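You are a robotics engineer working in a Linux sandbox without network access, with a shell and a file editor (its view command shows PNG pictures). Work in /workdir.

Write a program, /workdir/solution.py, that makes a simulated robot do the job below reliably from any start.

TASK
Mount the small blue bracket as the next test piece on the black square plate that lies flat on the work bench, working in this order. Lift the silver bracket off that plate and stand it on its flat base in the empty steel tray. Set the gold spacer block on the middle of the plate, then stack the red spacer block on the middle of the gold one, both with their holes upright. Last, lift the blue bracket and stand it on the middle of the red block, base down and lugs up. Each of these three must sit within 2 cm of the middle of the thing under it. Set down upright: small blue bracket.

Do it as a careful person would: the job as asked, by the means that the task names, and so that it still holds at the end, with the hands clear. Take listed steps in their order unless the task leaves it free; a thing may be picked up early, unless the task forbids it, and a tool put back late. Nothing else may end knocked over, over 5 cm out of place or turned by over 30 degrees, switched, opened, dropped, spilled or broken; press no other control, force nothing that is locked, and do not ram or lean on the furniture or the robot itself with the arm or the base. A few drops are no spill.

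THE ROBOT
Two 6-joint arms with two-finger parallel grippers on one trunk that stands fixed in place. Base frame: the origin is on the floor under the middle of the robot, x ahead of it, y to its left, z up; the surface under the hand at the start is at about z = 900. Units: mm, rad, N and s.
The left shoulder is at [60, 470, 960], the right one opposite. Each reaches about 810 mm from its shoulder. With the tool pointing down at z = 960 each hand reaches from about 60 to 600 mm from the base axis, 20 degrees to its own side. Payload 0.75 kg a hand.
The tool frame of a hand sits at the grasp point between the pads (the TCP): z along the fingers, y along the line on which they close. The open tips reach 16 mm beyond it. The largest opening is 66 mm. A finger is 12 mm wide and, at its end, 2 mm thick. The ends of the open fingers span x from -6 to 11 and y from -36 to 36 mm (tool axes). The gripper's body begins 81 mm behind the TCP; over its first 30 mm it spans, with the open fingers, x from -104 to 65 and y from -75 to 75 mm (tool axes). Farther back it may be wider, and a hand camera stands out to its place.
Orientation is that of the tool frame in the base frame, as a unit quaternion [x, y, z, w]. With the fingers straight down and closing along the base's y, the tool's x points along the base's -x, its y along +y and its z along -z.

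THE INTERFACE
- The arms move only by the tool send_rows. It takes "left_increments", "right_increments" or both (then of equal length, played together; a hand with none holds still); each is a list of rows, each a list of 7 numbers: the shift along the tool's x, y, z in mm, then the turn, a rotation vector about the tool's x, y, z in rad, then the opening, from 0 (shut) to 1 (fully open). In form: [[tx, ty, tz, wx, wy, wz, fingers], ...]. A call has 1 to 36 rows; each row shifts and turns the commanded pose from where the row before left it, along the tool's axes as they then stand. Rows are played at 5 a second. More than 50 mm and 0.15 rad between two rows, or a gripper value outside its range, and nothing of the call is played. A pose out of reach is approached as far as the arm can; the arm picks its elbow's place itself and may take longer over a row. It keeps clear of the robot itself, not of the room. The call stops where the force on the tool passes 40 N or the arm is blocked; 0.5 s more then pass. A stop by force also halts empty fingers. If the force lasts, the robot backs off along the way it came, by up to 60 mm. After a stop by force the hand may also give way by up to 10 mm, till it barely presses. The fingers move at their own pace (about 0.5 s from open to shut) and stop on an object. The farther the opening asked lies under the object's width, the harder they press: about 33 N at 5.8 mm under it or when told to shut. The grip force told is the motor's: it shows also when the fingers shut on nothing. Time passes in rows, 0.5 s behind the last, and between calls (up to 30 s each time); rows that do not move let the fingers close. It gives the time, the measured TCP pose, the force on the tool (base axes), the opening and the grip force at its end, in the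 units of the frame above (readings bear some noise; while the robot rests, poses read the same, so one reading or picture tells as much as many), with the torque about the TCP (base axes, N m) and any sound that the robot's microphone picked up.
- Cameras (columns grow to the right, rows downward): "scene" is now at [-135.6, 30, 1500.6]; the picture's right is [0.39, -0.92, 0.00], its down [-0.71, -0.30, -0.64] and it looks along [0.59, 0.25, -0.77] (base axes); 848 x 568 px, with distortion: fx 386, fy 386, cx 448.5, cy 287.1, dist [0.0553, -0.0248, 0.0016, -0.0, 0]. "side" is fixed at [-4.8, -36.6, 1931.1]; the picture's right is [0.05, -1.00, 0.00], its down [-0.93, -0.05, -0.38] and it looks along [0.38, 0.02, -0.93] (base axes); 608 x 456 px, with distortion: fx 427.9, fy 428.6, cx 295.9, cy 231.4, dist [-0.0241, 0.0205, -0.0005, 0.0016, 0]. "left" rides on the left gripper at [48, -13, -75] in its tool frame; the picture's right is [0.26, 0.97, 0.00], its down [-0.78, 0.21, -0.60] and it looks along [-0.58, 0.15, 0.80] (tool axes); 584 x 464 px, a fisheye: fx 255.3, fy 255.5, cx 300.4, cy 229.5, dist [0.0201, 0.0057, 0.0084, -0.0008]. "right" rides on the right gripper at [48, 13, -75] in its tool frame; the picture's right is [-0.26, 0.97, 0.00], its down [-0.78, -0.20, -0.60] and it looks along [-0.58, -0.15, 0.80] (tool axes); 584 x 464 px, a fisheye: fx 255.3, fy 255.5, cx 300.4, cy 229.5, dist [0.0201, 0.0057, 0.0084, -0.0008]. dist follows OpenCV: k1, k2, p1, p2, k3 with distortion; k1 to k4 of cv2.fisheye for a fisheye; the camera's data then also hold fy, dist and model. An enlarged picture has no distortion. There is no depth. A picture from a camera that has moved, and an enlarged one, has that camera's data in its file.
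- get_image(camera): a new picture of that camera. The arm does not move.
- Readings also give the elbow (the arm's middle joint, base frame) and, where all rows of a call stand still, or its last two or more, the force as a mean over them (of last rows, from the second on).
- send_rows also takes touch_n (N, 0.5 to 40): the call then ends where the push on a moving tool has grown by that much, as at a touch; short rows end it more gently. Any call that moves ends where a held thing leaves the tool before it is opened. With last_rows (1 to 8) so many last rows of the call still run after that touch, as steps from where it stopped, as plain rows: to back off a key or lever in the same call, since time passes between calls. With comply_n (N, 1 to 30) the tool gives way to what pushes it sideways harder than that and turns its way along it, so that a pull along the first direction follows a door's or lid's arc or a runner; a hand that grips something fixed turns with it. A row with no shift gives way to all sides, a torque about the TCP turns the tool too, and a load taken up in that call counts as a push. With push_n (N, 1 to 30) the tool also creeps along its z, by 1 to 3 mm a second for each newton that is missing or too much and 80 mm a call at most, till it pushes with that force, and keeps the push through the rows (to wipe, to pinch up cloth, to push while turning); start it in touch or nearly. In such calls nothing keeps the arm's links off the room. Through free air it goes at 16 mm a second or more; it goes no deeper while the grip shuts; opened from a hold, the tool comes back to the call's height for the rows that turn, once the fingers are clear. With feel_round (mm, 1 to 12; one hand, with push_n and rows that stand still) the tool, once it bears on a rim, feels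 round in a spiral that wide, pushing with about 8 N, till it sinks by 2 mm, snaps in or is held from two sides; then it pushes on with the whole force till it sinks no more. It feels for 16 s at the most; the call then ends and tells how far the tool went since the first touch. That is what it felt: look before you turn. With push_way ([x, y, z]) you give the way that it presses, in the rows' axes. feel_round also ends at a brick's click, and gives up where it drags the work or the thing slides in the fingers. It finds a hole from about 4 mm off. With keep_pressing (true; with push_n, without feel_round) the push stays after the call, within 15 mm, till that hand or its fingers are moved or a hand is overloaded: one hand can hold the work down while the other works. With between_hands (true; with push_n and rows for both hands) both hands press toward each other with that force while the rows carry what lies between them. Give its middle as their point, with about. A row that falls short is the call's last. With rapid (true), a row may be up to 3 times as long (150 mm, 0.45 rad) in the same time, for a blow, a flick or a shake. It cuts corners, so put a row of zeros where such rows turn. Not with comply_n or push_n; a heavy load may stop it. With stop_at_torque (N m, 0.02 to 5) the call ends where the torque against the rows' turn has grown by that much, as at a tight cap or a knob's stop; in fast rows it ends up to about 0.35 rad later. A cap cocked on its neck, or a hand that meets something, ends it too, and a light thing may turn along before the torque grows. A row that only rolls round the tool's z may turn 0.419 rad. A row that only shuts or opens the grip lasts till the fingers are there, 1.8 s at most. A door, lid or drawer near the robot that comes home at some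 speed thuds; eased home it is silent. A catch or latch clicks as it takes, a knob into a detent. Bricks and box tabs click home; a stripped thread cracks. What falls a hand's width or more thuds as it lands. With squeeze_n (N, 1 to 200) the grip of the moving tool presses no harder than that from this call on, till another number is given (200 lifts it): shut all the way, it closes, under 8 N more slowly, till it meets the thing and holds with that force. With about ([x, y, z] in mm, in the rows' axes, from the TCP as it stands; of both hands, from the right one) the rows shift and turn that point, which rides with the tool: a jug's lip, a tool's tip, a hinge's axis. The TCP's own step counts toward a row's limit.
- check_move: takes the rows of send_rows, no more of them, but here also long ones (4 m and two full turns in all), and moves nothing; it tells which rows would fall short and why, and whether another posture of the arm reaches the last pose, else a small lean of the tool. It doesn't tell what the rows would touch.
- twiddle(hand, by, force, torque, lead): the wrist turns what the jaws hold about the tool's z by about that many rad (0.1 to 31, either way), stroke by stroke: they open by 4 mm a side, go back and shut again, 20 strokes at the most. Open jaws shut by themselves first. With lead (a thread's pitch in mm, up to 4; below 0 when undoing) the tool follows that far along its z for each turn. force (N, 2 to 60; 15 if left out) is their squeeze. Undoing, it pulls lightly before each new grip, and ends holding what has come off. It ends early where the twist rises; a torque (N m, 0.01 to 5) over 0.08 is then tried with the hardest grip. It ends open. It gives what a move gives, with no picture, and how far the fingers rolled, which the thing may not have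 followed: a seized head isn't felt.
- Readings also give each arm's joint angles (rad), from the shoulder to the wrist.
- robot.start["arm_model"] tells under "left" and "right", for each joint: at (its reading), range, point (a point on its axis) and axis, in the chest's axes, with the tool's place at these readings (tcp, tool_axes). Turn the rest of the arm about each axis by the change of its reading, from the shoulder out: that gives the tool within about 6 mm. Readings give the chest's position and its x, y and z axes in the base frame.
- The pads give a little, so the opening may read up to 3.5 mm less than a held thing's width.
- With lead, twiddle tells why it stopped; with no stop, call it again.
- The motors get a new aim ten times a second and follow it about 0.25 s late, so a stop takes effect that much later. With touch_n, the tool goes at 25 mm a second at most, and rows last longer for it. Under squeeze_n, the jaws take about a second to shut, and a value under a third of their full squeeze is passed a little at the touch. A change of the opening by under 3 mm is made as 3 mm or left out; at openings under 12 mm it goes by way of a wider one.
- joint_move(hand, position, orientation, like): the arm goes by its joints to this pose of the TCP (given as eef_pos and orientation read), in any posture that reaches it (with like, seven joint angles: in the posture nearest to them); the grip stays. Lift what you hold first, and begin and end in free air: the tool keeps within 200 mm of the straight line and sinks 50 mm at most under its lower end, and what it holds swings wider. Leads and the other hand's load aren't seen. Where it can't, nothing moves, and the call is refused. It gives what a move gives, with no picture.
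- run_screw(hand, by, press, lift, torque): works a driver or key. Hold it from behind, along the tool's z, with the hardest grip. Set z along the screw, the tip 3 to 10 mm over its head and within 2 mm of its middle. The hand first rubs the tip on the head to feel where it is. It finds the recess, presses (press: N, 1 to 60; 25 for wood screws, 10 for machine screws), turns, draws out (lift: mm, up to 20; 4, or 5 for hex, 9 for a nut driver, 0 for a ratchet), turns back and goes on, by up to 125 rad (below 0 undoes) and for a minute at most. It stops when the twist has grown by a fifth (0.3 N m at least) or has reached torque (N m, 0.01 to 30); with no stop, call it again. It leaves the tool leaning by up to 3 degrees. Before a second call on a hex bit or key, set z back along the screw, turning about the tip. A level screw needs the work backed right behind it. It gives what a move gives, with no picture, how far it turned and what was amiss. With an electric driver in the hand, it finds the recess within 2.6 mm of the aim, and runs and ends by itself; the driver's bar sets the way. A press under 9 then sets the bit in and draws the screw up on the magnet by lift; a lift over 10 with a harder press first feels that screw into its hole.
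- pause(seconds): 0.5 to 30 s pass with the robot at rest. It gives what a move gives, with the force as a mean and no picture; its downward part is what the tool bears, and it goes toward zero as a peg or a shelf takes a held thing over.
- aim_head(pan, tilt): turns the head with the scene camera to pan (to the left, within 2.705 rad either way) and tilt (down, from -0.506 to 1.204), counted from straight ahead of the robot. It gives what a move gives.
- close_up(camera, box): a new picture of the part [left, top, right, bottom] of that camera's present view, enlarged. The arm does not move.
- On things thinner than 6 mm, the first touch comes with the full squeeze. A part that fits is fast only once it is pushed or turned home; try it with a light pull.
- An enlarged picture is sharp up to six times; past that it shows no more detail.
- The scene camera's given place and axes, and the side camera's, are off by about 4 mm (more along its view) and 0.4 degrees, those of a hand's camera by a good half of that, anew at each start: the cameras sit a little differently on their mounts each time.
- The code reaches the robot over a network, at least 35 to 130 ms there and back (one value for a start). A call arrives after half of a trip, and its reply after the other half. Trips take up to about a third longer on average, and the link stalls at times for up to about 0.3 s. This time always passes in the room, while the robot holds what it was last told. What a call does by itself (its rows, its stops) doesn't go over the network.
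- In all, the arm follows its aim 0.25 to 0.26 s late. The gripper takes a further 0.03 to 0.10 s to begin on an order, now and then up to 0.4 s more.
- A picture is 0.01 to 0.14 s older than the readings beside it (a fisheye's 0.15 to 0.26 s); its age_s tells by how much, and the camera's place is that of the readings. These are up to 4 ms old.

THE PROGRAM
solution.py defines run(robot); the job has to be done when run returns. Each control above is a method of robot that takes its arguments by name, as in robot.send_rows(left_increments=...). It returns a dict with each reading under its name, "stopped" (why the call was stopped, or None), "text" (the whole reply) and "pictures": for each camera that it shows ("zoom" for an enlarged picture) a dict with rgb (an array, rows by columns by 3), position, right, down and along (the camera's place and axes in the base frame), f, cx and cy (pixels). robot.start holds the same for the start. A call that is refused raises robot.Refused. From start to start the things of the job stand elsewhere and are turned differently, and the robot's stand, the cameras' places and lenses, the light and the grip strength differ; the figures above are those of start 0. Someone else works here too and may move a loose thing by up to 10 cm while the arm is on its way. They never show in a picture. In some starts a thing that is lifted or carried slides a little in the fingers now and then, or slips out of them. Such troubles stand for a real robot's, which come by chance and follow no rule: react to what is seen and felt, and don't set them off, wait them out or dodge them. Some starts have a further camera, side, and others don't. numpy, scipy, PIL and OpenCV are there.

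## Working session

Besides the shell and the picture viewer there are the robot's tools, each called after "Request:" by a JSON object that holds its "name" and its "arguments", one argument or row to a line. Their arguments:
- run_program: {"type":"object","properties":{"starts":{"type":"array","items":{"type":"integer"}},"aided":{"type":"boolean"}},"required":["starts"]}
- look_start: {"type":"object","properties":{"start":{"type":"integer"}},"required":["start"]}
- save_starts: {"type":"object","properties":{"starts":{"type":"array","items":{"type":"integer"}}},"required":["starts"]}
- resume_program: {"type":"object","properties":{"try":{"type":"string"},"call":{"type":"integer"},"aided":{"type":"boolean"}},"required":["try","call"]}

Start 0 reads:
t: 0.0
left_eef_pos: [373.9, 469.7, 1128.8]
left_orientation: [-0.001, 1.0, 0.001, -0.004]
left_force: [-0.2, 0.8, -0.8]
left_torque: [-0.02, 0.05, 0.03]
left_gripper_width: 66.0
left_grip_force: 0.1
left_joint angles: [0.002, -0.122, 0.0, 1.48, -0.002, 1.794, 0.003]
left_elbow: [83.0, 470.1, 1264.9]
right_eef_pos: [300.7, -470.5, 1158.2]
right_orientation: [0.001, 1.0, -0.001, -0.004]
right_force: [-1.0, -0.3, 0.9]
right_torque: [-0.02, 0.01, 0.03]
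right_gripper_width: 66.0
right_grip_force: 0.0
right_joint angles: [0.0, -0.335, 0.0, 1.583, -0.002, 1.901, 0.0]
right_elbow: [17.1, -470.0, 1262.9]
chest position: [-0.0, -0.2, 960.0]
chest axes: [[1.0, 0.0, 0.0], [0.0, 1.0, 0.0], [0.0, 0.0, 1.0]]
head pan, tilt: [0.398, 0.88]
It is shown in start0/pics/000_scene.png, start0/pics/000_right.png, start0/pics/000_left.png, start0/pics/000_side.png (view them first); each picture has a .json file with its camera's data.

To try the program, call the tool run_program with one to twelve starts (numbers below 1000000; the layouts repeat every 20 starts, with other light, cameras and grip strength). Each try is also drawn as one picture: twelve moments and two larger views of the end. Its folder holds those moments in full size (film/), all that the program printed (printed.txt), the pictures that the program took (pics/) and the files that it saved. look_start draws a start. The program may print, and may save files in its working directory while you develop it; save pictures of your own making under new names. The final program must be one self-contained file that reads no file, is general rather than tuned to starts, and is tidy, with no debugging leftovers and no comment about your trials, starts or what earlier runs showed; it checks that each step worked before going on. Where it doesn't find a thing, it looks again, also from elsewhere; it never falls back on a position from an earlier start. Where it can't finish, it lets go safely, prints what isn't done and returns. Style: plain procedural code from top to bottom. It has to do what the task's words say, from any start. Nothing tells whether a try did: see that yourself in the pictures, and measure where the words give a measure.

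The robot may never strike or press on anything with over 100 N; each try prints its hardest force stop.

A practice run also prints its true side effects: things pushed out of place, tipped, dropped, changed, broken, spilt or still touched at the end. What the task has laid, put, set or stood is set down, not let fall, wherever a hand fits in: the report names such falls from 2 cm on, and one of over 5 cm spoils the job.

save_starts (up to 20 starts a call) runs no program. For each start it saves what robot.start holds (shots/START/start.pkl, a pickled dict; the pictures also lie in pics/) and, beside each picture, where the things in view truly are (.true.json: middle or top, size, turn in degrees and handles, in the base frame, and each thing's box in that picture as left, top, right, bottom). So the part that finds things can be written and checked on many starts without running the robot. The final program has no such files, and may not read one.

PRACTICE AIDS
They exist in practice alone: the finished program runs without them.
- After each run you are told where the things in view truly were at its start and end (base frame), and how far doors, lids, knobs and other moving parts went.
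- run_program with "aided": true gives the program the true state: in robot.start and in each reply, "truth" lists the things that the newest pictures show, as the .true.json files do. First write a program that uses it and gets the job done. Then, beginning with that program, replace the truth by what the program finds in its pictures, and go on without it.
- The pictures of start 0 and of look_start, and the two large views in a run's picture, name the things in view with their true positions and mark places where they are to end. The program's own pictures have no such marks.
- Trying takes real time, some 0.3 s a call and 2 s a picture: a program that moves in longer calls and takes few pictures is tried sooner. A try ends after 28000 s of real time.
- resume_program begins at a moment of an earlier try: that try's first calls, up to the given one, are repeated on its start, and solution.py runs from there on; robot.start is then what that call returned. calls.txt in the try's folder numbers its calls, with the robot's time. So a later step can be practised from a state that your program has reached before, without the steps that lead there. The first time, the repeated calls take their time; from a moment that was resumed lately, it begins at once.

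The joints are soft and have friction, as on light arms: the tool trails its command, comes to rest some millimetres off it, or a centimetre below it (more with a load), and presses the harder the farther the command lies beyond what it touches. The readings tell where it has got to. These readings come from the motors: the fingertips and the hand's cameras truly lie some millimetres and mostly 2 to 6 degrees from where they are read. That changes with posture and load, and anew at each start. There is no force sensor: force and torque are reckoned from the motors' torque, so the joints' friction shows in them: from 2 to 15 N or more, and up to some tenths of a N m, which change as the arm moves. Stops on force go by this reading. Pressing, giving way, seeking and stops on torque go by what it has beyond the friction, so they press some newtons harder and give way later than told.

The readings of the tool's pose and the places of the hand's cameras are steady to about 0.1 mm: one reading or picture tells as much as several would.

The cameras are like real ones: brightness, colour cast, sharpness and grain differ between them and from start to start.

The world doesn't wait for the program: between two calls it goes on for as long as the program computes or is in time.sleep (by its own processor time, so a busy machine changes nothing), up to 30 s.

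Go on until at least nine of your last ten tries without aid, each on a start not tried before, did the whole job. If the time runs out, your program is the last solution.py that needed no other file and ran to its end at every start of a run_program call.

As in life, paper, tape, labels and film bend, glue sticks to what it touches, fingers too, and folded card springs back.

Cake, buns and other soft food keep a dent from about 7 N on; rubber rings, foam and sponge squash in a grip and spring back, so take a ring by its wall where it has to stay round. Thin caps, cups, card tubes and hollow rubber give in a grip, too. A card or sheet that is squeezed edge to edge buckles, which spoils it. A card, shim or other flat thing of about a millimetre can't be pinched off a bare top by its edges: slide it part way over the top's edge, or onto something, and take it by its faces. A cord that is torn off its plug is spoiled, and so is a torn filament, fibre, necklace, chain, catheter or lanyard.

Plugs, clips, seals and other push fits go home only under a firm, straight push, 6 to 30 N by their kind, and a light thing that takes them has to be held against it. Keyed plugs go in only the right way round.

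```bash
cd /workdir; ls -laR . | head -60; nproc; free -g; python3 -c "import sys, numpy, scipy, cv2, PIL; print(sys.version, numpy.__version__, scipy.__version__, cv2.__version__, PIL.__version__)"; pip list 2>/dev/null | head -80
```

```text
.:
total 16
drwxr-xr-x  4 agent agent 4096 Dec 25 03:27 .
drwxr-xr-x 22 root  root  4096 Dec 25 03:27 ..
drwxr-xr-x  2 agent agent 4096 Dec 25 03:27 pics
drwxr-xr-x  3 agent agent 4096 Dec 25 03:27 start0

./pics:
total 8
drwxr-xr-x 2 agent agent 4096 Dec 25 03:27 .
drwxr-xr-x 4 agent agent 4096 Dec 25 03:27 ..

./start0:
total 12
drwxr-xr-x 3 agent agent 4096 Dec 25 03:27 .
drwxr-xr-x 4 agent agent 4096 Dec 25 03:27 ..
drwxr-xr-x 2 agent agent 4096 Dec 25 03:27 pics

./start0/pics:
total 1792
drwxr-xr-x 2 agent agent   4096 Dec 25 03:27 .
drwxr-xr-x 3 agent agent   4096 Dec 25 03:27 ..
-rw-r--r-- 1 agent agent    272 Jan  1  1970 000_left.json
-rw-r--r-- 1 agent agent 384987 Jan  1  1970 000_left.png
-rw-r--r-- 1 agent agent    274 Jan  1  1970 000_right.json
-rw-r--r-- 1 agent agent 314861 Jan  1  1970 000_right.png
-rw-r--r-- 1 agent agent    272 Jan  1  1970 000_scene.json
-rw-r--r-- 1 agent agent 740167 Jan  1  1970 000_scene.png
-rw-r--r-- 1 agent agent    274 Jan  1  1970 000_side.json
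-rw-r--r-- 1 agent agent 366798 Jan  1  1970 000_side.png
2
               total        used        free      shared  buff/cache   available
Mem:               3           0           3           0           0           3
Swap:              0           0           0
3.13.15 (main, Aug  5 2026, 12:25:43) [GCC 15.3.0] 2.3.5 1.16.1 4.12.0 12.3.0
```

View /workdir/start0/pics/000_scene.png

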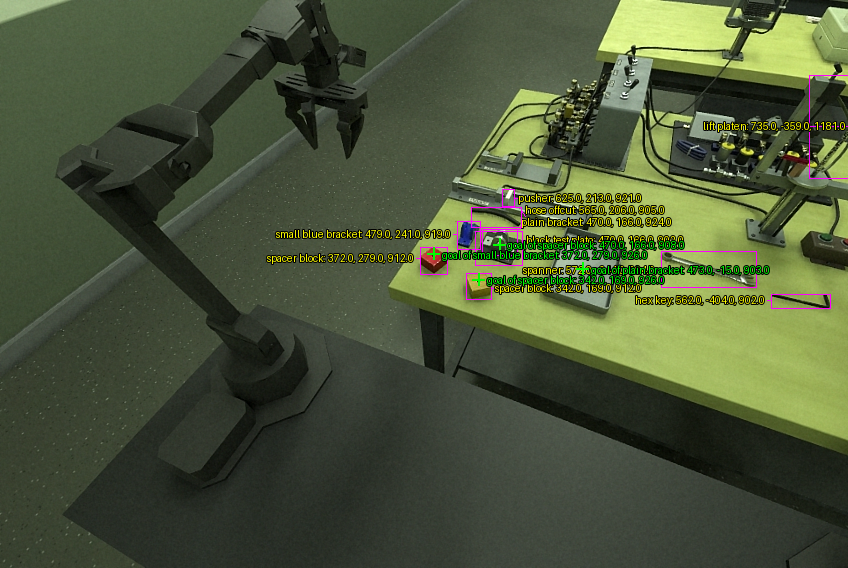

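View /workdir/start0/pics/000_side.png

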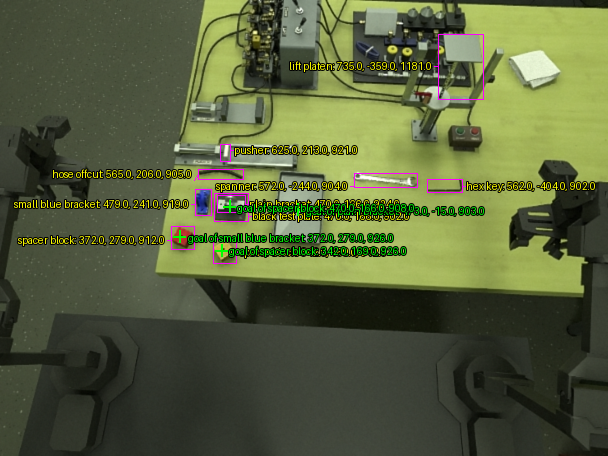

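View /workdir/start0/pics/000_left.png

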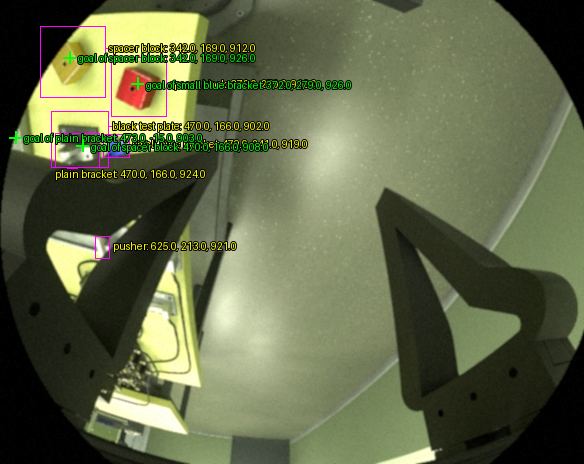

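View /workdir/start0/pics/000_right.png

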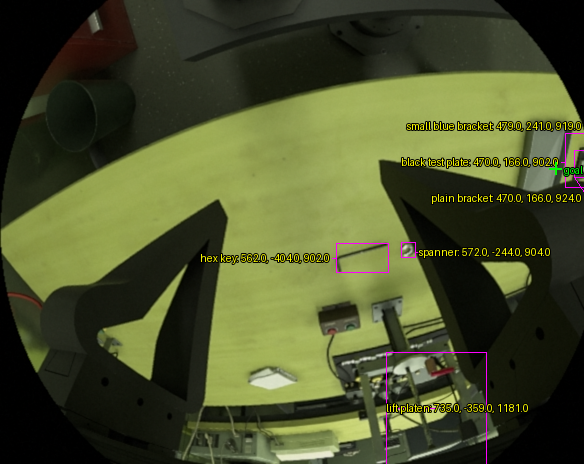

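Request:
{"name": "save_starts", "arguments": {
  "starts": [0,1,2,3,4,5,6,7,8,9,10,11,12,13,14,15,16,17,18,19]
}}

```text
shots/0: start.pkl, pics/000_scene.true.json, pics/000_right.true.json, pics/000_left.true.json, pics/000_side.true.json
shots/1: start.pkl, pics/000_scene.true.json, pics/000_right.true.json, pics/000_left.true.json, pics/000_side.true.json
shots/2: start.pkl, pics/000_scene.true.json, pics/000_right.true.json, pics/000_left.true.json, pics/000_side.true.json
shots/3: start.pkl, pics/000_scene.true.json, pics/000_right.true.json, pics/000_left.true.json, pics/000_side.true.json
shots/4: start.pkl, pics/000_scene.true.json, pics/000_right.true.json, pics/000_left.true.json, pics/000_side.true.json
shots/5: start.pkl, pics/000_scene.true.json, pics/000_right.true.json, pics/000_left.true.json, pics/000_side.true.json
shots/6: start.pkl, pics/000_scene.true.json, pics/000_right.true.json, pics/000_left.true.json, pics/000_side.true.json
shots/7: start.pkl, pics/000_scene.true.json, pics/000_right.true.json, pics/000_left.true.json, pics/000_side.true.json
shots/8: start.pkl, pics/000_scene.true.json, pics/000_right.true.json, pics/000_left.true.json, pics/000_side.true.json
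shots/9: start.pkl, pics/000_scene.true.json, pics/000_right.true.json, pics/000_left.true.json, pics/000_side.true.json
shots/10: start.pkl, pics/000_scene.true.json, pics/000_right.true.json, pics/000_left.true.json, pics/000_side.true.json
shots/11: start.pkl, pics/000_scene.true.json, pics/000_right.true.json, pics/000_left.true.json, pics/000_side.true.json
shots/12: start.pkl, pics/000_scene.true.json, pics/000_right.true.json, pics/000_left.true.json, pics/000_side.true.json
shots/13: start.pkl, pics/000_scene.true.json, pics/000_right.true.json, pics/000_left.true.json, pics/000_side.true.json
shots/14: start.pkl, pics/000_scene.true.json, pics/000_right.true.json, pics/000_left.true.json, pics/000_side.true.json
shots/15: start.pkl, pics/000_scene.true.json, pics/000_right.true.json, pics/000_left.true.json, pics/000_side.true.json
shots/16: start.pkl, pics/000_scene.true.json, pics/000_right.true.json, pics/000_left.true.json, pics/000_side.true.json
shots/17: start.pkl, pics/000_scene.true.json, pics/000_right.true.json, pics/000_left.true.json, pics/000_side.true.json
shots/18: start.pkl, pics/000_scene.true.json, pics/000_right.true.json, pics/000_left.true.json, pics/000_side.true.json
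shots/19: start.pkl, pics/000_scene.true.json, pics/000_right.true.json, pics/000_left.true.json, pics/000_side.true.json
```

```bash
cd /workdir; for f in start0/pics/*.json; do echo $f; cat $f; echo; done; ls -R shots | head -40
```

```text
start0/pics/000_left.json
{"position": [327.1, 456.2, 1204.6], "right": [-0.2576, 0.9662, 0.0043], "down": [0.7814, 0.2057, 0.5891], "along": [0.5682, 0.1551, -0.8081], "f": 255.3, "cx": 300.4, "cy": 229.5, "fy": 255.5, "dist": [0.0201, 0.0057, 0.0084, -0.0008], "model": "fisheye", "age_s": 0.179}
start0/pics/000_right.json
{"position": [253.1, -457.0, 1234.1], "right": [0.2578, 0.9661, -0.0042], "down": [0.7799, -0.2056, 0.5913], "along": [0.5704, -0.1556, -0.8065], "f": 255.3, "cx": 300.4, "cy": 229.5, "fy": 255.5, "dist": [0.0201, 0.0057, 0.0084, -0.0008], "model": "fisheye", "age_s": 0.22}
start0/pics/000_scene.json
{"position": [-135.6, 30.0, 1500.6], "right": [0.3878, -0.9217, 0.0], "down": [-0.7102, -0.2988, -0.6374], "along": [0.5875, 0.2472, -0.7705], "f": 386.0, "cx": 448.5, "cy": 287.1, "fy": 386.0, "dist": [0.0553, -0.0248, 0.0016, -0.0, 0], "model": "radial", "age_s": 0.029}
start0/pics/000_side.json
{"position": [-4.8, -36.6, 1931.1], "right": [0.0513, -0.9987, 0.0], "down": [-0.9251, -0.0475, -0.3767], "along": [0.3762, 0.0193, -0.9263], "f": 427.9, "cx": 295.9, "cy": 231.4, "fy": 428.6, "dist": [-0.0241, 0.0205, -0.0005, 0.0016, 0], "model": "radial", "age_s": 0.026}
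shots:
0
1
10
11
12
13
14
15
16
17
18
19
2
3
4
5
6
7
8
9

shots/0:
pics
start.pkl

shots/0/pics:
000_left.json
000_left.png
000_left.true.json
000_right.json
000_right.png
000_right.true.json
000_scene.json
000_scene.png
000_scene.true.json
000_side.json
000_side.png
000_side.true.json
```

```bash
cd /workdir; cat shots/0/pics/000_scene.true.json; echo; python3 -c "
import pickle, numpy as np
s=pickle.load(open('shots/0/start.pkl','rb'))
for k,v in s.items():
    if k=='pictures':
        for c,p in v.items():
            print(c,{a:(b.shape if a=='rgb' else b) for a,b in p.items()})
    else: print(k,repr(v))
"
```

```text
{"time_s": 0.0, "things": [{"name": "plain bracket", "centre": [470.0, 166.0, 924.0], "size": [70.0, 28.0, 38.0], "yaw": -90.0, "tilt": 0, "foot_top_z": [905.0, 943.0], "box": [482, 229, 517, 255]}, {"name": "parts tray", "top": [473.0, -15.0, 903.0], "size": [188.0, 114.0], "yaw": 178.0}, {"name": "spacer block", "centre": [342.0, 169.0, 912.0], "size": [40.0, 40.0, 25.0], "yaw": 127.0, "tilt": 0, "foot_top_z": [900.0, 925.0], "box": [466, 273, 491, 299]}, {"name": "black test plate", "centre": [470.0, 166.0, 902.0], "size": [80.0, 80.0, 5.0], "yaw": -90.0, "tilt": 0, "foot_top_z": [900.0, 905.0], "box": [475, 231, 522, 265]}, {"name": "spacer block", "centre": [372.0, 279.0, 912.0], "size": [40.0, 40.0, 25.0], "yaw": 160.0, "tilt": 0, "foot_top_z": [900.0, 925.0], "box": [420, 247, 447, 274]}, {"name": "small blue bracket", "centre": [479.0, 241.0, 919.0], "size": [70.0, 28.0, 38.0], "yaw": 0.0, "tilt": 0, "foot_top_z": [900.0, 938.0], "box": [457, 221, 480, 249]}, {"name": "hex key", "centre": [562.0, -404.0, 902.0], "size": [95.0, 36.0, 5.0], "yaw": -87.0, "tilt": 0, "foot_top_z": [900.0, 905.0], "handles": [[546.0, -395.0, 902.0]], "box": [771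, 294, 830, 308]}, {"name": "hose offcut", "centre": [565.0, 206.0, 905.0], "size": [134.0, 33.0, 13.0], "yaw": -90.0, "tilt": 0, "foot_top_z": [898.0, 912.0], "box": [471, 207, 521, 227]}, {"name": "pusher", "centre": [625.0, 213.0, 921.0], "moves": "slides", "axis": [0.0, -1.0, 0.0], "now": 0.0, "shut_open": [0.0, 112.0], "box": [502, 189, 514, 206]}, {"name": "spanner", "centre": [572.0, -244.0, 904.0], "size": [174.0, 30.0, 9.0], "yaw": -93.0, "tilt": 1, "foot_top_z": [898.0, 909.0], "handles": [[571.0, -245.0, 904.0]], "box": [661, 251, 756, 287]}, {"name": "lift platen", "centre": [735.0, -359.0, 1181.0], "moves": "slides", "axis": [0.0, 0.0, 1.0], "now": 100.0, "shut_open": [0.0, 100.0], "box": [809, 75, 903, 178]}]}
stopped None
text 't: 0.0\nleft_eef_pos: [373.9, 469.7, 1128.8]\nleft_orientation: [-0.001, 1.0, 0.001, -0.004]\nleft_force: [-0.2, 0.8, -0.8]\nleft_torque: [-0.02, 0.05, 0.03]\nleft_gripper_width: 66.0\nleft_grip_force: 0.1\nleft_joint angles: [0.002, -0.122, 0.0, 1.48, -0.002, 1.794, 0.003]\nleft_elbow: [83.0, 470.1, 1264.9]\nright_eef_pos: [300.7, -470.5, 1158.2]\nright_orientation: [0.001, 1.0, -0.001, -0.004]\nright_force: [-1.0, -0.3, 0.9]\nright_torque: [-0.02, 0.01, 0.03]\nright_gripper_width: 66.0\nright_grip_force: 0.0\nright_joint angles: [0.0, -0.335, 0.0, 1.583, -0.002, 1.901, 0.0]\nright_elbow: [17.1, -470.0, 1262.9]\nchest position: [-0.0, -0.2, 960.0]\nchest axes: [[1.0, 0.0, 0.0], [0.0, 1.0, 0.0], [0.0, 0.0, 1.0]]\nhead pan, tilt: [0.398, 0.88]'
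t 0.0
left_eef_pos [373.9, 469.7, 1128.8]
left_orientation [-0.001, 1.0, 0.001, -0.004]
left_force [-0.2, 0.8, -0.8]
left_torque [-0.02, 0.05, 0.03]
left_gripper_width 66.0
left_grip_force 0.1
left_joint angles [0.002, -0.122, 0.0, 1.48, -0.002, 1.794, 0.003]
left_elbow [83.0, 470.1, 1264.9]
right_eef_pos [300.7, -470.5, 1158.2]
right_orientation [0.001, 1.0, -0.001, -0.004]
right_force [-1.0, -0.3, 0.9]
right_torque [-0.02, 0.01, 0.03]
right_gripper_width 66.0
right_grip_force 0.0
right_joint angles [0.0, -0.335, 0.0, 1.583, -0.002, 1.901, 0.0]
right_elbow [17.1, -470.0, 1262.9]
chest position [-0.0, -0.2, 960.0]
chest axes [[1.0, 0.0, 0.0], [0.0, 1.0, 0.0], [0.0, 0.0, 1.0]]
head pan, tilt [0.398, 0.88]
scene {'position': array([-135.6,   30. , 1500.6]), 'right': array([ 0.3878, -0.9217,  0.    ]), 'down': array([-0.7102, -0.2988, -0.6374]), 'along': array([ 0.5875,  0.2472, -0.7705]), 'f': 386.0, 'cx': 448.5, 'cy': 287.1, 'fy': 386.0, 'dist': array([ 0.0553, -0.0248,  0.0016, -0.    ,  0.    ]), 'model': 'radial', 'age_s': 0.029, 'rgb': (568, 848, 3)}
right {'position': array([ 253.1, -457. , 1234.1]), 'right': array([ 0.2578,  0.9661, -0.0042]), 'down': array([ 0.7799, -0.2056,  0.5913]), 'along': array([ 0.5704, -0.1556, -0.8065]), 'f': 255.3, 'cx': 300.4, 'cy': 229.5, 'fy': 255.5, 'dist': array([ 0.0201,  0.0057,  0.0084, -0.0008]), 'model': 'fisheye', 'age_s': 0.22, 'rgb': (464, 584, 3)}
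left {'position': array([ 327.1,  456.2, 1204.6]), 'right': array([-0.2576,  0.9662,  0.0043]), 'down': array([0.7814, 0.2057, 0.5891]), 'along': array([ 0.5682,  0.1551, -0.8081]), 'f': 255.3, 'cx': 300.4, 'cy': 229.5, 'fy': 255.5, 'dist': array([ 0.0201,  0.0057,  0.0084, -0.0008]), 'model': 'fisheye', 'age_s': 0.179, 'rgb': (464, 584, 3)}
side {'position': array([  -4.8,  -36.6, 1931.1]), 'right': array([ 0.0513, -0.9987,  0.    ]), 'down': array([-0.9251, -0.0475, -0.3767]), 'along': array([ 0.3762,  0.0193, -0.9263]), 'f': 427.9, 'cx': 295.9, 'cy': 231.4, 'fy': 428.6, 'dist': array([-0.0241,  0.0205, -0.0005,  0.0016,  0.    ]), 'model': 'radial', 'age_s': 0.026, 'rgb': (456, 608, 3)}
arm_model {'left': {'at': [0.00244, -0.122, 0.0, 1.47952, -0.00227, 1.79402, 0.00279], 'range': [[-3.05433, 3.05433], [-1.81514, 1.22173], [0.0, 0.0], [0.03491, 3.10669], [-3.05433, 3.05433], [-1.8326, 2.19911], [-3.05433, 3.05433]], 'point': [[60.0, 470.0, -48.1], [60.0, 470.0, 0.0], [60.0, 470.0, 0.0], [82.6, 469.9, 305.0], [278.1, 469.5, 347.4], [375.8, 469.3, 368.5], [374.7, 469.5, 263.8]], 'axis': [[0.0, 0.0, -1.0], [0.0024, 1.0, 0.0], [0.0, 0.0, 0.0], [0.0024, 1.0, 0.0], [-0.9773, 0.0023, -0.2117], [0.0019, 1.0, 0.0023], [0.01, -0.0023, 0.9999]], 'slides': [False, False, False, False, False, False, False], 'tcp': [373.9, 469.7, 168.8], 'tool_axes': [[-1.0, -0.0017, 0.0092], [-0.0017, 1.0, 0.0023], [-0.0092, 0.0023, -1.0]]}, 'right': {'at': [0.00087, -0.33545, 0.0, 1.58301, -0.00262, 1.90154, 0.00087], 'range': [[-3.05433, 3.05433], [-1.81514, 1.22173], [0.0, 0.0], [0.03491, 3.10669], [-3.05433, 3.05433], [-1.8326, 2.19911], [-3.05433, 3.05433]], 'point': [[60.0, -470.0, -48.0], [60.0, -470.0, 0.0], [60.0, -470.0, 0.0], [17.5, -470.0, 302.9], [207.1, -469.9, 366.4], [301.9, -469.8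, 398.2], [301.2, -470.1, 293.4]], 'axis': [[0.0, 0.0, 1.0], [-0.0008, 1.0, 0.0], [0.0, 0.0, 0.0], [-0.0008, 1.0, 0.0], [0.9482, 0.0008, 0.3177], [0.0, 1.0, -0.0025], [-0.0074, -0.0025, -1.0]], 'slides': [False, False, False, False, False, False, False], 'tcp': [300.5, -470.3, 198.4], 'tool_axes': [[-1.0, 0.0017, 0.0066], [0.0017, 1.0, -0.0025], [-0.0066, -0.0025, -1.0]]}}
```

```bash
cd /workdir; cat > tab.py <<'E'
import json,pickle,glob
for i in range(20):
    th={}
    for c in ['scene','side','left','right']:
        try: d=json.load(open(f'shots/{i}/pics/000_{c}.true.json'))
        except: continue
        for t in d['things']:
            key=(t['name'],tuple(t.get('centre',t.get('top'))))
            th[key]=t
    s=pickle.load(open(f'shots/{i}/start.pkl','rb'))
    print('==',i,'head',s['head pan, tilt'],'L',s['left_eef_pos'],'R',s['right_eef_pos'],'chest',s['chest position'],list(s['pictures']), s['pictures']['scene']['position'], s['pictures']['side']['position'])
    for k,t in sorted(th.items()):
        if k[0] in('lift platen',): continue
        print('   ',k[0],k[1],t.get('size'),t.get('yaw'),t.get('tilt'),t.get('foot_top_z'))
E
python3 tab.py
```

```text
== 0 head [0.398, 0.88] L [373.9, 469.7, 1128.8] R [300.7, -470.5, 1158.2] chest [-0.0, -0.2, 960.0] ['scene', 'right', 'left', 'side'] [-135.6   30.  1500.6] [  -4.8  -36.6 1931.1]
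    black test plate (470.0, 166.0, 902.0) [80.0, 80.0, 5.0] -90.0 0 [900.0, 905.0]
    hex key (562.0, -404.0, 902.0) [95.0, 36.0, 5.0] -87.0 0 [900.0, 905.0]
    hose offcut (565.0, 206.0, 905.0) [134.0, 33.0, 13.0] -90.0 0 [898.0, 912.0]
    parts tray (473.0, -15.0, 903.0) [188.0, 114.0] 178.0 None None
    plain bracket (470.0, 166.0, 924.0) [70.0, 28.0, 38.0] -90.0 0 [905.0, 943.0]
    pusher (625.0, 213.0, 921.0) None None None None
    small blue bracket (479.0, 241.0, 919.0) [70.0, 28.0, 38.0] 0.0 0 [900.0, 938.0]
    spacer block (342.0, 169.0, 912.0) [40.0, 40.0, 25.0] 127.0 0 [900.0, 925.0]
    spacer block (372.0, 279.0, 912.0) [40.0, 40.0, 25.0] 160.0 0 [900.0, 925.0]
    spanner (572.0, -244.0, 904.0) [174.0, 30.0, 9.0] -93.0 1 [898.0, 909.0]
== 1 head [-0.183, 0.763] L [277.5, 83.9, 1094.8] R [298.5, -189.5, 1095.4] chest [-0.3, 0.1, 960.0] ['scene', 'right', 'left', 'side'] [-125.2  -15.1 1510. ] [ 368.9   -6.8 1877.6]
    black test plate (420.0, -122.0, 902.0) [80.0, 80.0, 5.0] -90.0 0 [900.0, 905.0]
    hose offcut (515.0, -82.0, 905.0) [134.0, 33.0, 13.0] -90.0 0 [898.0, 912.0]
    parts tray (315.0, -343.0, 903.0) [188.0, 114.0] 147.0 None None
    plain bracket (420.0, -122.0, 924.0) [70.0, 28.0, 38.0] -90.0 0 [905.0, 943.0]
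    pusher (575.0, 163.0, 921.0) None None None None
    small blue bracket (454.0, 145.0, 919.0) [70.0, 28.0, 38.0] 0.0 0 [900.0, 938.0]
    spacer block (314.0, -174.0, 912.0) [40.0, 40.0, 25.0] -82.0 0 [900.0, 925.0]
    spacer block (372.0, 30.0, 912.0) [40.0, 40.0, 25.0] 161.0 0 [900.0, 925.0]
    steel parts tray (315.0, -343.0, 911.0) [200.0, 125.0, 22.0] 147.0 0 [900.0, 922.0]
== 2 head [-0.017, 0.808] L [275.2, 90.9, 1094.2] R [264.0, -119.3, 1130.4] chest [0.1, -0.1, 960.1] ['scene', 'right', 'left', 'side'] [-1.2590e+02 -1.4000e+00  1.5063e+03] [ 406.4  -44.5 2267.5]
    black test plate (470.0, -59.0, 902.0) [80.0, 80.0, 5.0] -90.0 0 [900.0, 905.0]
    hose offcut (565.0, -19.0, 905.0) [134.0, 33.0, 13.0] -90.0 0 [898.0, 912.0]
    parts tray (474.0, -257.0, 903.0) [188.0, 114.0] -169.0 None None
    plain bracket (470.0, -59.0, 924.0) [70.0, 28.0, 38.0] -90.0 0 [905.0, 943.0]
    pusher (625.0, 313.0, 921.0) None None None None
    small blue bracket (493.0, 44.0, 919.0) [70.0, 28.0, 38.0] 0.0 0 [900.0, 938.0]
    spacer block (321.0, -187.0, 912.0) [40.0, 40.0, 25.0] 38.0 0 [900.0, 925.0]
    spacer block (415.0, 165.0, 912.0) [40.0, 40.0, 25.0] -147.0 0 [900.0, 925.0]
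    steel parts tray (474.0, -257.0, 911.0) [200.0, 125.0, 22.0] -169.0 0 [900.0, 922.0]
== 3 head [-0.234, 0.742] L [284.4, 59.0, 1093.9] R [340.0, -243.9, 1095.1] chest [0.1, 0.1, 960.2] ['scene', 'right', 'left', 'side'] [-125.2  -19.6 1511.8] [ 231.1 -325.4 2234.6]
    air start button (666.0, -448.0, 938.0) None None None None
    air vent button (666.0, -488.0, 938.0) None None None None
    black test plate (420.0, -134.0, 902.0) [80.0, 80.0, 5.0] -90.0 0 [900.0, 905.0]
    hose offcut (515.0, -94.0, 905.0) [134.0, 33.0, 13.0] -90.0 0 [898.0, 912.0]
    parts tray (363.0, -352.0, 903.0) [188.0, 114.0] 113.0 None None
    plain bracket (420.0, -134.0, 924.0) [70.0, 28.0, 38.0] -90.0 0 [905.0, 943.0]
    pusher (575.0, 213.0, 921.0) None None None None
    small blue bracket (443.0, 30.0, 919.0) [70.0, 28.0, 38.0] 0.0 0 [900.0, 938.0]
    spacer block (301.0, -169.0, 912.0) [40.0, 40.0, 25.0] -67.0 0 [900.0, 925.0]
    spacer block (365.0, 32.0, 912.0) [40.0, 40.0, 25.0] -65.0 0 [900.0, 925.0]
    spanner (522.0, -544.0, 904.0) [174.0, 30.0, 9.0] -93.0 1 [898.0, 909.0]
    steel parts tray (363.0, -352.0, 911.0) [200.0, 125.0, 22.0] 113.0 0 [900.0, 922.0]
== 4 head [-0.077, 0.794] L [298.7, 191.0, 1143.7] R [277.4, -84.1, 1094.9] chest [0.1, -0.0, 959.9] ['scene', 'right', 'left', 'side'] [-125.5   -6.4 1507.5] [ 563.1  206.2 1864.7]
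    black test plate (470.0, -9.0, 902.0) [80.0, 80.0, 5.0] -90.0 0 [900.0, 905.0]
    hose offcut (565.0, 31.0, 905.0) [134.0, 33.0, 13.0] -90.0 0 [898.0, 912.0]
    parts tray (517.0, -209.0, 903.0) [188.0, 114.0] -24.0 None None
    plain bracket (470.0, -9.0, 924.0) [70.0, 28.0, 38.0] -90.0 0 [905.0, 943.0]
    pusher (625.0, 213.0, 921.0) None None None None
    small blue bracket (467.0, 135.0, 919.0) [70.0, 28.0, 38.0] 0.0 0 [900.0, 938.0]
    spacer block (339.0, -9.0, 912.0) [40.0, 40.0, 25.0] 49.0 0 [900.0, 925.0]
    spacer block (390.0, 189.0, 912.0) [40.0, 40.0, 25.0] -158.0 0 [900.0, 925.0]
    steel parts tray (517.0, -209.0, 911.0) [200.0, 125.0, 22.0] -24.0 0 [900.0, 922.0]
== 5 head [-0.305, 0.962] L [285.0, 57.3, 1094.0] R [305.6, -179.4, 1095.6] chest [0.2, -0.1, 960.2] ['scene', 'right', 'left', 'side'] [-137.7  -21.9 1494.5] [ 676.  -114.9 2186.5]
    black test plate (420.0, -134.0, 902.0) [80.0, 80.0, 5.0] -90.0 0 [900.0, 905.0]
    hose offcut (515.0, -94.0, 905.0) [134.0, 33.0, 13.0] -90.0 0 [898.0, 912.0]
    parts tray (410.0, -313.0, 903.0) [188.0, 114.0] -174.0 None None
    plain bracket (420.0, -134.0, 924.0) [70.0, 28.0, 38.0] -90.0 0 [905.0, 943.0]
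    pusher (575.0, 163.0, 921.0) None None None None
    small blue bracket (373.0, 127.0, 919.0) [70.0, 28.0, 38.0] 0.0 0 [900.0, 938.0]
    spacer block (303.0, -84.0, 912.0) [40.0, 40.0, 25.0] -159.0 0 [900.0, 925.0]
    spacer block (329.0, 37.0, 912.0) [40.0, 40.0, 25.0] -81.0 0 [900.0, 925.0]
    steel parts tray (410.0, -313.0, 911.0) [200.0, 125.0, 22.0] -174.0 0 [900.0, 922.0]
== 6 head [-0.145, 0.976] L [346.4, 235.1, 1095.5] R [288.5, -30.2, 1093.2] chest [0.1, 0.0, 959.9] ['scene', 'right', 'left', 'side'] [-135.9  -10.3 1493.5] [ 460.3 -104.8 1853.2]
    black test plate (420.0, 73.0, 902.0) [80.0, 80.0, 5.0] -90.0 0 [900.0, 905.0]
    clamp jaw (720.0, 168.0, 922.0) None None None None
    hose offcut (515.0, 113.0, 905.0) [134.0, 33.0, 13.0] -90.0 0 [898.0, 912.0]
    parts tray (345.0, -171.0, 903.0) [188.0, 114.0] 59.0 None None
    plain bracket (420.0, 73.0, 924.0) [70.0, 28.0, 38.0] -90.0 0 [905.0, 943.0]
    pusher (575.0, 163.0, 921.0) None None None None
    small blue bracket (396.0, 235.0, 919.0) [70.0, 28.0, 38.0] 0.0 0 [900.0, 938.0]
    spacer block (300.0, 63.0, 912.0) [40.0, 40.0, 25.0] -90.0 0 [900.0, 925.0]
    spacer block (329.0, 175.0, 912.0) [40.0, 40.0, 25.0] -96.0 0 [900.0, 925.0]
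    spanner (522.0, -337.0, 904.0) [174.0, 30.0, 9.0] -93.0 1 [898.0, 909.0]
    steel parts tray (345.0, -171.0, 911.0) [200.0, 125.0, 22.0] 59.0 0 [900.0, 922.0]
== 7 head [-0.305, 0.773] L [280.9, 72.7, 1094.1] R [291.9, -200.9, 1133.9] chest [0.0, 0.0, 960.1] ['scene', 'right', 'left', 'side'] [-128.1  -24.9 1509.2] [ 475.5 -180.1 1888.2]
    black test plate (420.0, -146.0, 902.0) [80.0, 80.0, 5.0] -90.0 0 [900.0, 905.0]
    hose offcut (515.0, -106.0, 905.0) [134.0, 33.0, 13.0] -90.0 0 [898.0, 912.0]
    parts tray (372.0, -340.0, 903.0) [188.0, 114.0] -166.0 None None
    plain bracket (420.0, -146.0, 924.0) [70.0, 28.0, 38.0] -90.0 0 [905.0, 943.0]
    pusher (575.0, 163.0, 921.0) None None None None
    small blue bracket (438.0, 7.0, 919.0) [70.0, 28.0, 38.0] 0.0 0 [900.0, 938.0]
    spacer block (285.0, -182.0, 912.0) [40.0, 40.0, 25.0] 93.0 0 [900.0, 925.0]
    spacer block (369.0, 95.0, 912.0) [40.0, 40.0, 25.0] -43.0 0 [900.0, 925.0]
    steel parts tray (372.0, -340.0, 911.0) [200.0, 125.0, 22.0] -166.0 0 [900.0, 922.0]
== 8 head [-0.312, 0.712] L [281.2, 72.8, 1094.6] R [306.7, -177.7, 1135.9] chest [-0.1, -0.1, 959.9] ['scene', 'right', 'left', 'side'] [-125.7  -26.3 1514.4] [ 599.2   -5.1 1802.7]
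    black test plate (470.0, -108.0, 902.0) [80.0, 80.0, 5.0] -90.0 0 [900.0, 905.0]
    hose offcut (565.0, -68.0, 905.0) [134.0, 33.0, 13.0] -90.0 0 [898.0, 912.0]
    parts tray (391.0, -297.0, 903.0) [188.0, 114.0] 169.0 None None
    plain bracket (470.0, -108.0, 924.0) [70.0, 28.0, 38.0] -90.0 0 [905.0, 943.0]
    pusher (625.0, 113.0, 921.0) None None None None
    small blue bracket (491.0, 50.0, 919.0) [70.0, 28.0, 38.0] 0.0 0 [900.0, 938.0]
    spacer block (347.0, -72.0, 912.0) [40.0, 40.0, 25.0] -146.0 0 [900.0, 925.0]
    spacer block (371.0, 79.0, 912.0) [40.0, 40.0, 25.0] 88.0 0 [900.0, 925.0]
    steel parts tray (391.0, -297.0, 911.0) [200.0, 125.0, 22.0] 169.0 0 [900.0, 922.0]
== 9 head [-0.11, 0.756] L [277.1, 86.2, 1095.0] R [316.7, -158.5, 1094.9] chest [-0.2, 0.1, 959.9] ['scene', 'right', 'left', 'side'] [-124.    -9.1 1510.7] [ 544.6 -253.6 1855.2]
    air start button (666.0, -398.0, 938.0) None None None None
    black test plate (420.0, -47.0, 902.0) [80.0, 80.0, 5.0] -90.0 0 [900.0, 905.0]
    hose offcut (515.0, -7.0, 905.0) [134.0, 33.0, 13.0] -90.0 0 [898.0, 912.0]
    parts tray (381.0, -362.0, 903.0) [188.0, 114.0] -6.0 None None
    plain bracket (420.0, -47.0, 924.0) [70.0, 28.0, 38.0] -90.0 0 [905.0, 943.0]
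    pusher (575.0, 263.0, 921.0) None None None None
    small blue bracket (444.0, 113.0, 919.0) [70.0, 28.0, 38.0] 0.0 0 [900.0, 938.0]
    spacer block (296.0, 5.0, 912.0) [40.0, 40.0, 25.0] 69.0 0 [900.0, 925.0]
    spacer block (359.0, 92.0, 912.0) [40.0, 40.0, 25.0] -119.0 0 [900.0, 925.0]
    spanner (522.0, -457.0, 904.0) [174.0, 30.0, 9.0] -93.0 1 [898.0, 909.0]
    steel parts tray (381.0, -362.0, 911.0) [200.0, 125.0, 22.0] -6.0 0 [900.0, 922.0]
== 10 head [-0.4, 0.979] L [279.8, 76.7, 1094.0] R [309.4, -172.7, 1095.4] chest [-0.0, -0.3, 960.0] ['scene', 'right', 'left', 'side'] [-141.   -27.8 1493.3] [ 465.8 -235.  1903.8]
    black test plate (420.0, -120.0, 902.0) [80.0, 80.0, 5.0] -90.0 0 [900.0, 905.0]
    hose offcut (515.0, -80.0, 905.0) [134.0, 33.0, 13.0] -90.0 0 [898.0, 912.0]
    parts tray (432.0, -323.0, 903.0) [188.0, 114.0] 19.0 None None
    plain bracket (420.0, -120.0, 924.0) [70.0, 28.0, 38.0] -90.0 0 [905.0, 943.0]
    pusher (575.0, 163.0, 921.0) None None None None
    small blue bracket (408.0, 133.0, 919.0) [70.0, 28.0, 38.0] 0.0 0 [900.0, 938.0]
    spacer block (285.0, -182.0, 912.0) [40.0, 40.0, 25.0] 88.0 0 [900.0, 925.0]
    spacer block (321.0, 21.0, 912.0) [40.0, 40.0, 25.0] 122.0 0 [900.0, 925.0]
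    steel parts tray (432.0, -323.0, 911.0) [200.0, 125.0, 22.0] 19.0 0 [900.0, 922.0]
== 11 head [-0.276, 0.824] L [263.8, 121.1, 1095.0] R [357.2, -682.9, 1083.4] chest [0.1, -0.1, 959.9] ['scene', 'right', 'left', 'side'] [-129.6  -21.8 1505.1] [ 479.1 -202.1 1980.4]
    air start button (716.0, -548.0, 938.0) None None None None
    air vent button (716.0, -588.0, 938.0) None None None None
    black test plate (470.0, -29.0, 902.0) [80.0, 80.0, 5.0] -90.0 0 [900.0, 905.0]
    hex key (562.0, -599.0, 902.0) [95.0, 36.0, 5.0] -87.0 0 [900.0, 905.0]
    hose offcut (565.0, 11.0, 905.0) [134.0, 33.0, 13.0] -90.0 0 [898.0, 912.0]
    parts tray (407.0, -231.0, 903.0) [188.0, 114.0] 27.0 None None
    plain bracket (470.0, -29.0, 924.0) [70.0, 28.0, 38.0] -90.0 0 [905.0, 943.0]
    pusher (625.0, 113.0, 921.0) None None None None
    small blue bracket (500.0, 176.0, 919.0) [70.0, 28.0, 38.0] 0.0 0 [900.0, 938.0]
    spacer block (358.0, 33.0, 912.0) [40.0, 40.0, 25.0] 88.0 0 [900.0, 925.0]
    spacer block (415.0, 188.0, 912.0) [40.0, 40.0, 25.0] -179.0 0 [900.0, 925.0]
    spanner (572.0, -439.0, 904.0) [174.0, 30.0, 9.0] -93.0 1 [898.0, 909.0]
    steel parts tray (407.0, -231.0, 911.0) [200.0, 125.0, 22.0] 27.0 0 [900.0, 922.0]
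== 12 head [0.255, 0.88] L [326.5, 261.5, 1095.2] R [300.5, -469.8, 1158.4] chest [0.2, 0.1, 959.9] ['scene', 'right', 'left', 'side'] [-132.1   19.5 1500.6] [ 425.8 -157.9 1905.2]
    black test plate (470.0, 99.0, 902.0) [80.0, 80.0, 5.0] -90.0 0 [900.0, 905.0]
    hex key (562.0, -471.0, 902.0) [95.0, 36.0, 5.0] -87.0 0 [900.0, 905.0]
    hose offcut (565.0, 139.0, 905.0) [134.0, 33.0, 13.0] -90.0 0 [898.0, 912.0]
    parts tray (428.0, -109.0, 903.0) [188.0, 114.0] 110.0 None None
    plain bracket (470.0, 99.0, 924.0) [70.0, 28.0, 38.0] -90.0 0 [905.0, 943.0]
    pusher (625.0, 163.0, 921.0) None None None None
    small blue bracket (483.0, 192.0, 919.0) [70.0, 28.0, 38.0] 0.0 0 [900.0, 938.0]
    spacer block (357.0, 159.0, 912.0) [40.0, 40.0, 25.0] 38.0 0 [900.0, 925.0]
    spacer block (392.0, 231.0, 912.0) [40.0, 40.0, 25.0] 110.0 0 [900.0, 925.0]
    spanner (572.0, -311.0, 904.0) [174.0, 30.0, 9.0] -93.0 1 [898.0, 909.0]
    steel parts tray (428.0, -109.0, 911.0) [200.0, 125.0, 22.0] 110.0 0 [900.0, 922.0]
== 13 head [-0.339, 0.922] L [396.8, 470.3, 1125.8] R [322.8, -266.7, 1130.3] chest [-0.0, -0.0, 959.9] ['scene', 'right', 'left', 'side'] [-136.2  -24.9 1497.4] [ 621.2  138.  2019. ]
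    black test plate (420.0, -196.0, 902.0) [80.0, 80.0, 5.0] -90.0 0 [900.0, 905.0]
    hose offcut (515.0, -156.0, 905.0) [134.0, 33.0, 13.0] -90.0 0 [898.0, 912.0]
    parts tray (438.0, -400.0, 903.0) [188.0, 114.0] -23.0 None None
    plain bracket (420.0, -196.0, 924.0) [70.0, 28.0, 38.0] -90.0 0 [905.0, 943.0]
    pusher (575.0, 113.0, 921.0) None None None None
    small blue bracket (424.0, -21.0, 919.0) [70.0, 28.0, 38.0] 0.0 0 [900.0, 938.0]
    spacer block (305.0, -227.0, 912.0) [40.0, 40.0, 25.0] 35.0 0 [900.0, 925.0]
    spacer block (399.0, 46.0, 912.0) [40.0, 40.0, 25.0] 50.0 0 [900.0, 925.0]
    steel parts tray (438.0, -400.0, 911.0) [200.0, 125.0, 22.0] -23.0 0 [900.0, 922.0]
== 14 head [0.058, 0.953] L [286.9, 208.1, 1123.4] R [378.1, -648.8, 1081.8] chest [0.0, 0.0, 960.0] ['scene', 'right', 'left', 'side'] [-133.9    4.3 1495.1] [ 633.5  -80.6 1980. ]
    black test plate (520.0, 26.0, 902.0) [80.0, 80.0, 5.0] -90.0 0 [900.0, 905.0]
    hex key (612.0, -544.0, 902.0) [95.0, 36.0, 5.0] -87.0 0 [900.0, 905.0]
    hose offcut (615.0, 66.0, 905.0) [134.0, 33.0, 13.0] -90.0 0 [898.0, 912.0]
    parts tray (457.0, -199.0, 903.0) [188.0, 114.0] 171.0 None None
    plain bracket (520.0, 26.0, 924.0) [70.0, 28.0, 38.0] -90.0 0 [905.0, 943.0]
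    small blue bracket (539.0, 233.0, 919.0) [70.0, 28.0, 38.0] 0.0 0 [900.0, 938.0]
    spacer block (374.0, 32.0, 912.0) [40.0, 40.0, 25.0] -68.0 0 [900.0, 925.0]
    spacer block (434.0, 289.0, 912.0) [40.0, 40.0, 25.0] -176.0 0 [900.0, 925.0]
    spanner (622.0, -384.0, 904.0) [174.0, 30.0, 9.0] -93.0 1 [898.0, 909.0]
    sponge (640.0, -950.0, 916.0) None None None None
== 15 head [-0.246, 1.005] L [290.8, 202.1, 1136.2] R [360.1, -678.5, 1080.5] chest [-0.0, 0.1, 960.1] ['scene', 'right', 'left', 'side'] [-139.   -17.1 1491.4] [ 486.8  -66.1 1987.9]
    black test plate (470.0, -17.0, 902.0) [80.0, 80.0, 5.0] -90.0 0 [900.0, 905.0]
    hex key (562.0, -587.0, 902.0) [95.0, 36.0, 5.0] -87.0 0 [900.0, 905.0]
    hose offcut (565.0, 23.0, 905.0) [134.0, 33.0, 13.0] -90.0 0 [898.0, 912.0]
    parts tray (437.0, -176.0, 903.0) [188.0, 114.0] 178.0 None None
    plain bracket (470.0, -17.0, 924.0) [70.0, 28.0, 38.0] -90.0 0 [905.0, 943.0]
    pusher (625.0, 313.0, 921.0) None None None None
    small blue bracket (463.0, 172.0, 919.0) [70.0, 28.0, 38.0] 0.0 0 [900.0, 938.0]
    spacer block (372.0, -74.0, 912.0) [40.0, 40.0, 25.0] -6.0 0 [900.0, 925.0]
    spacer block (407.0, 231.0, 912.0) [40.0, 40.0, 25.0] -132.0 0 [900.0, 925.0]
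    spanner (572.0, -427.0, 904.0) [174.0, 30.0, 9.0] -93.0 1 [898.0, 909.0]
    sponge (590.0, -1000.0, 916.0) None None None None
== 16 head [0.068, 0.904] L [278.9, 79.6, 1093.7] R [263.2, -122.6, 1095.1] chest [0.1, 0.0, 960.1] ['scene', 'right', 'left', 'side'] [-131.1    5.3 1498.8] [ 311.5  189.2 2232.5]
    black test plate (420.0, -55.0, 902.0) [80.0, 80.0, 5.0] -90.0 0 [900.0, 905.0]
    hose offcut (515.0, -15.0, 905.0) [134.0, 33.0, 13.0] -90.0 0 [898.0, 912.0]
    parts tray (405.0, -276.0, 903.0) [188.0, 114.0] 102.0 None None
    plain bracket (420.0, -55.0, 924.0) [70.0, 28.0, 38.0] -90.0 0 [905.0, 943.0]
    pusher (575.0, 163.0, 921.0) None None None None
    small blue bracket (357.0, 183.0, 919.0) [70.0, 28.0, 38.0] 0.0 0 [900.0, 938.0]
    spacer block (299.0, -91.0, 912.0) [40.0, 40.0, 25.0] 151.0 0 [900.0, 925.0]
    spacer block (354.0, 114.0, 912.0) [40.0, 40.0, 25.0] 122.0 0 [900.0, 925.0]
    steel parts tray (405.0, -276.0, 911.0) [200.0, 125.0, 22.0] 102.0 0 [900.0, 922.0]
== 17 head [0.026, 0.812] L [313.2, 165.0, 1095.5] R [277.2, -86.4, 1126.9] chest [-0.1, -0.2, 960.0] ['scene', 'right', 'left', 'side'] [-126.1    2.1 1506. ] [ 119.1  -25.9 1868.1]
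    black test plate (415.0, 40.0, 902.0) [80.0, 80.0, 5.0] -90.0 0 [900.0, 905.0]
    hose offcut (510.0, 80.0, 905.0) [134.0, 33.0, 13.0] -90.0 0 [898.0, 912.0]
    parts tray (432.0, -200.0, 903.0) [188.0, 114.0] 3.0 None None
    plain bracket (415.0, 40.0, 924.0) [70.0, 28.0, 38.0] -90.0 0 [905.0, 943.0]
    pusher (625.0, 213.0, 921.0) None None None None
    small blue bracket (338.0, 117.0, 919.0) [70.0, 28.0, 38.0] 0.0 0 [900.0, 938.0]
    spacer block (314.0, 23.0, 912.0) [40.0, 40.0, 25.0] 35.0 0 [900.0, 925.0]
    spacer block (342.0, 173.0, 912.0) [40.0, 40.0, 25.0] -152.0 0 [900.0, 925.0]
    spanner (517.0, -370.0, 904.0) [174.0, 30.0, 9.0] -93.0 1 [898.0, 909.0]
    steel parts tray (432.0, -200.0, 911.0) [200.0, 125.0, 22.0] 3.0 0 [900.0, 922.0]
== 18 head [0.009, 0.806] L [281.3, 310.3, 1178.8] R [300.3, -470.1, 1158.5] chest [0.1, -0.0, 959.9] ['scene', 'right', 'left', 'side'] [-1.2580e+02  7.0000e-01  1.5065e+03] [ 397.4 -176.7 1922.1]
    air start button (666.0, -448.0, 938.0) None None None None
    air vent button (666.0, -488.0, 938.0) None None None None
    black test plate (420.0, 101.0, 902.0) [80.0, 80.0, 5.0] -90.0 0 [900.0, 905.0]
    hex key (512.0, -469.0, 902.0) [95.0, 36.0, 5.0] -87.0 0 [900.0, 905.0]
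    hose offcut (515.0, 141.0, 905.0) [134.0, 33.0, 13.0] -90.0 0 [898.0, 912.0]
    parts tray (378.0, -189.0, 903.0) [188.0, 114.0] -105.0 None None
    plain bracket (420.0, 101.0, 924.0) [70.0, 28.0, 38.0] -90.0 0 [905.0, 943.0]
    pusher (575.0, 213.0, 921.0) None None None None
    small blue bracket (423.0, 272.0, 919.0) [70.0, 28.0, 38.0] 0.0 0 [900.0, 938.0]
    spacer block (256.0, 149.0, 912.0) [40.0, 40.0, 25.0] 119.0 0 [900.0, 925.0]
    spacer block (317.0, 286.0, 912.0) [40.0, 40.0, 25.0] -94.0 0 [900.0, 925.0]
    spanner (522.0, -309.0, 904.0) [174.0, 30.0, 9.0] -93.0 1 [898.0, 909.0]
    steel parts tray (378.0, -189.0, 911.0) [200.0, 125.0, 22.0] -105.0 0 [900.0, 922.0]
== 19 head [-0.192, 1.082] L [307.3, 284.8, 1173.2] R [283.5, -60.3, 1094.1] chest [-0.0, 0.0, 960.1] ['scene', 'right', 'left', 'side'] [-143.3  -12.4 1486.1] [ 448.2   33.9 1845.6]
    black test plate (420.0, 85.0, 902.0) [80.0, 80.0, 5.0] -90.0 0 [900.0, 905.0]
    hose offcut (515.0, 125.0, 905.0) [134.0, 33.0, 13.0] -90.0 0 [898.0, 912.0]
    parts tray (342.0, -160.0, 903.0) [188.0, 114.0] -85.0 None None
    plain bracket (420.0, 85.0, 924.0) [70.0, 28.0, 38.0] -90.0 0 [905.0, 943.0]
    pusher (575.0, 163.0, 921.0) None None None None
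    small blue bracket (456.0, 232.0, 919.0) [70.0, 28.0, 38.0] 0.0 0 [900.0, 938.0]
    spacer block (314.0, 23.0, 912.0) [40.0, 40.0, 25.0] 157.0 0 [900.0, 925.0]
    spacer block (358.0, 238.0, 912.0) [40.0, 40.0, 25.0] 135.0 0 [900.0, 925.0]
    spanner (522.0, -325.0, 904.0) [174.0, 30.0, 9.0] -93.0 1 [898.0, 909.0]
    steel parts tray (342.0, -160.0, 911.0) [200.0, 125.0, 22.0] -85.0 0 [900.0, 922.0]
```

```bash
cd /workdir; mkdir -p v; cat > mont.py <<'E'
import cv2,numpy as np,sys
for part in range(0,20,10):
    ims=[]
    for i in range(part,part+10):
        im=cv2.imread(f'shots/{i}/pics/000_scene.png')
        im=cv2.resize(im,(636,426),interpolation=cv2.INTER_AREA)
        cv2.putText(im,str(i),(10,30),0,1,(255,255,255),2)
        ims.append(im)
    ims+= [np.zeros_like(ims[0])]*2
    cv2.imwrite(f'v/scene_{part}.png',np.vstack([np.hstack(ims[r*3:r*3+3]) for r in range(4)]))
E
python3 mont.py
```

```text
(no output)
```

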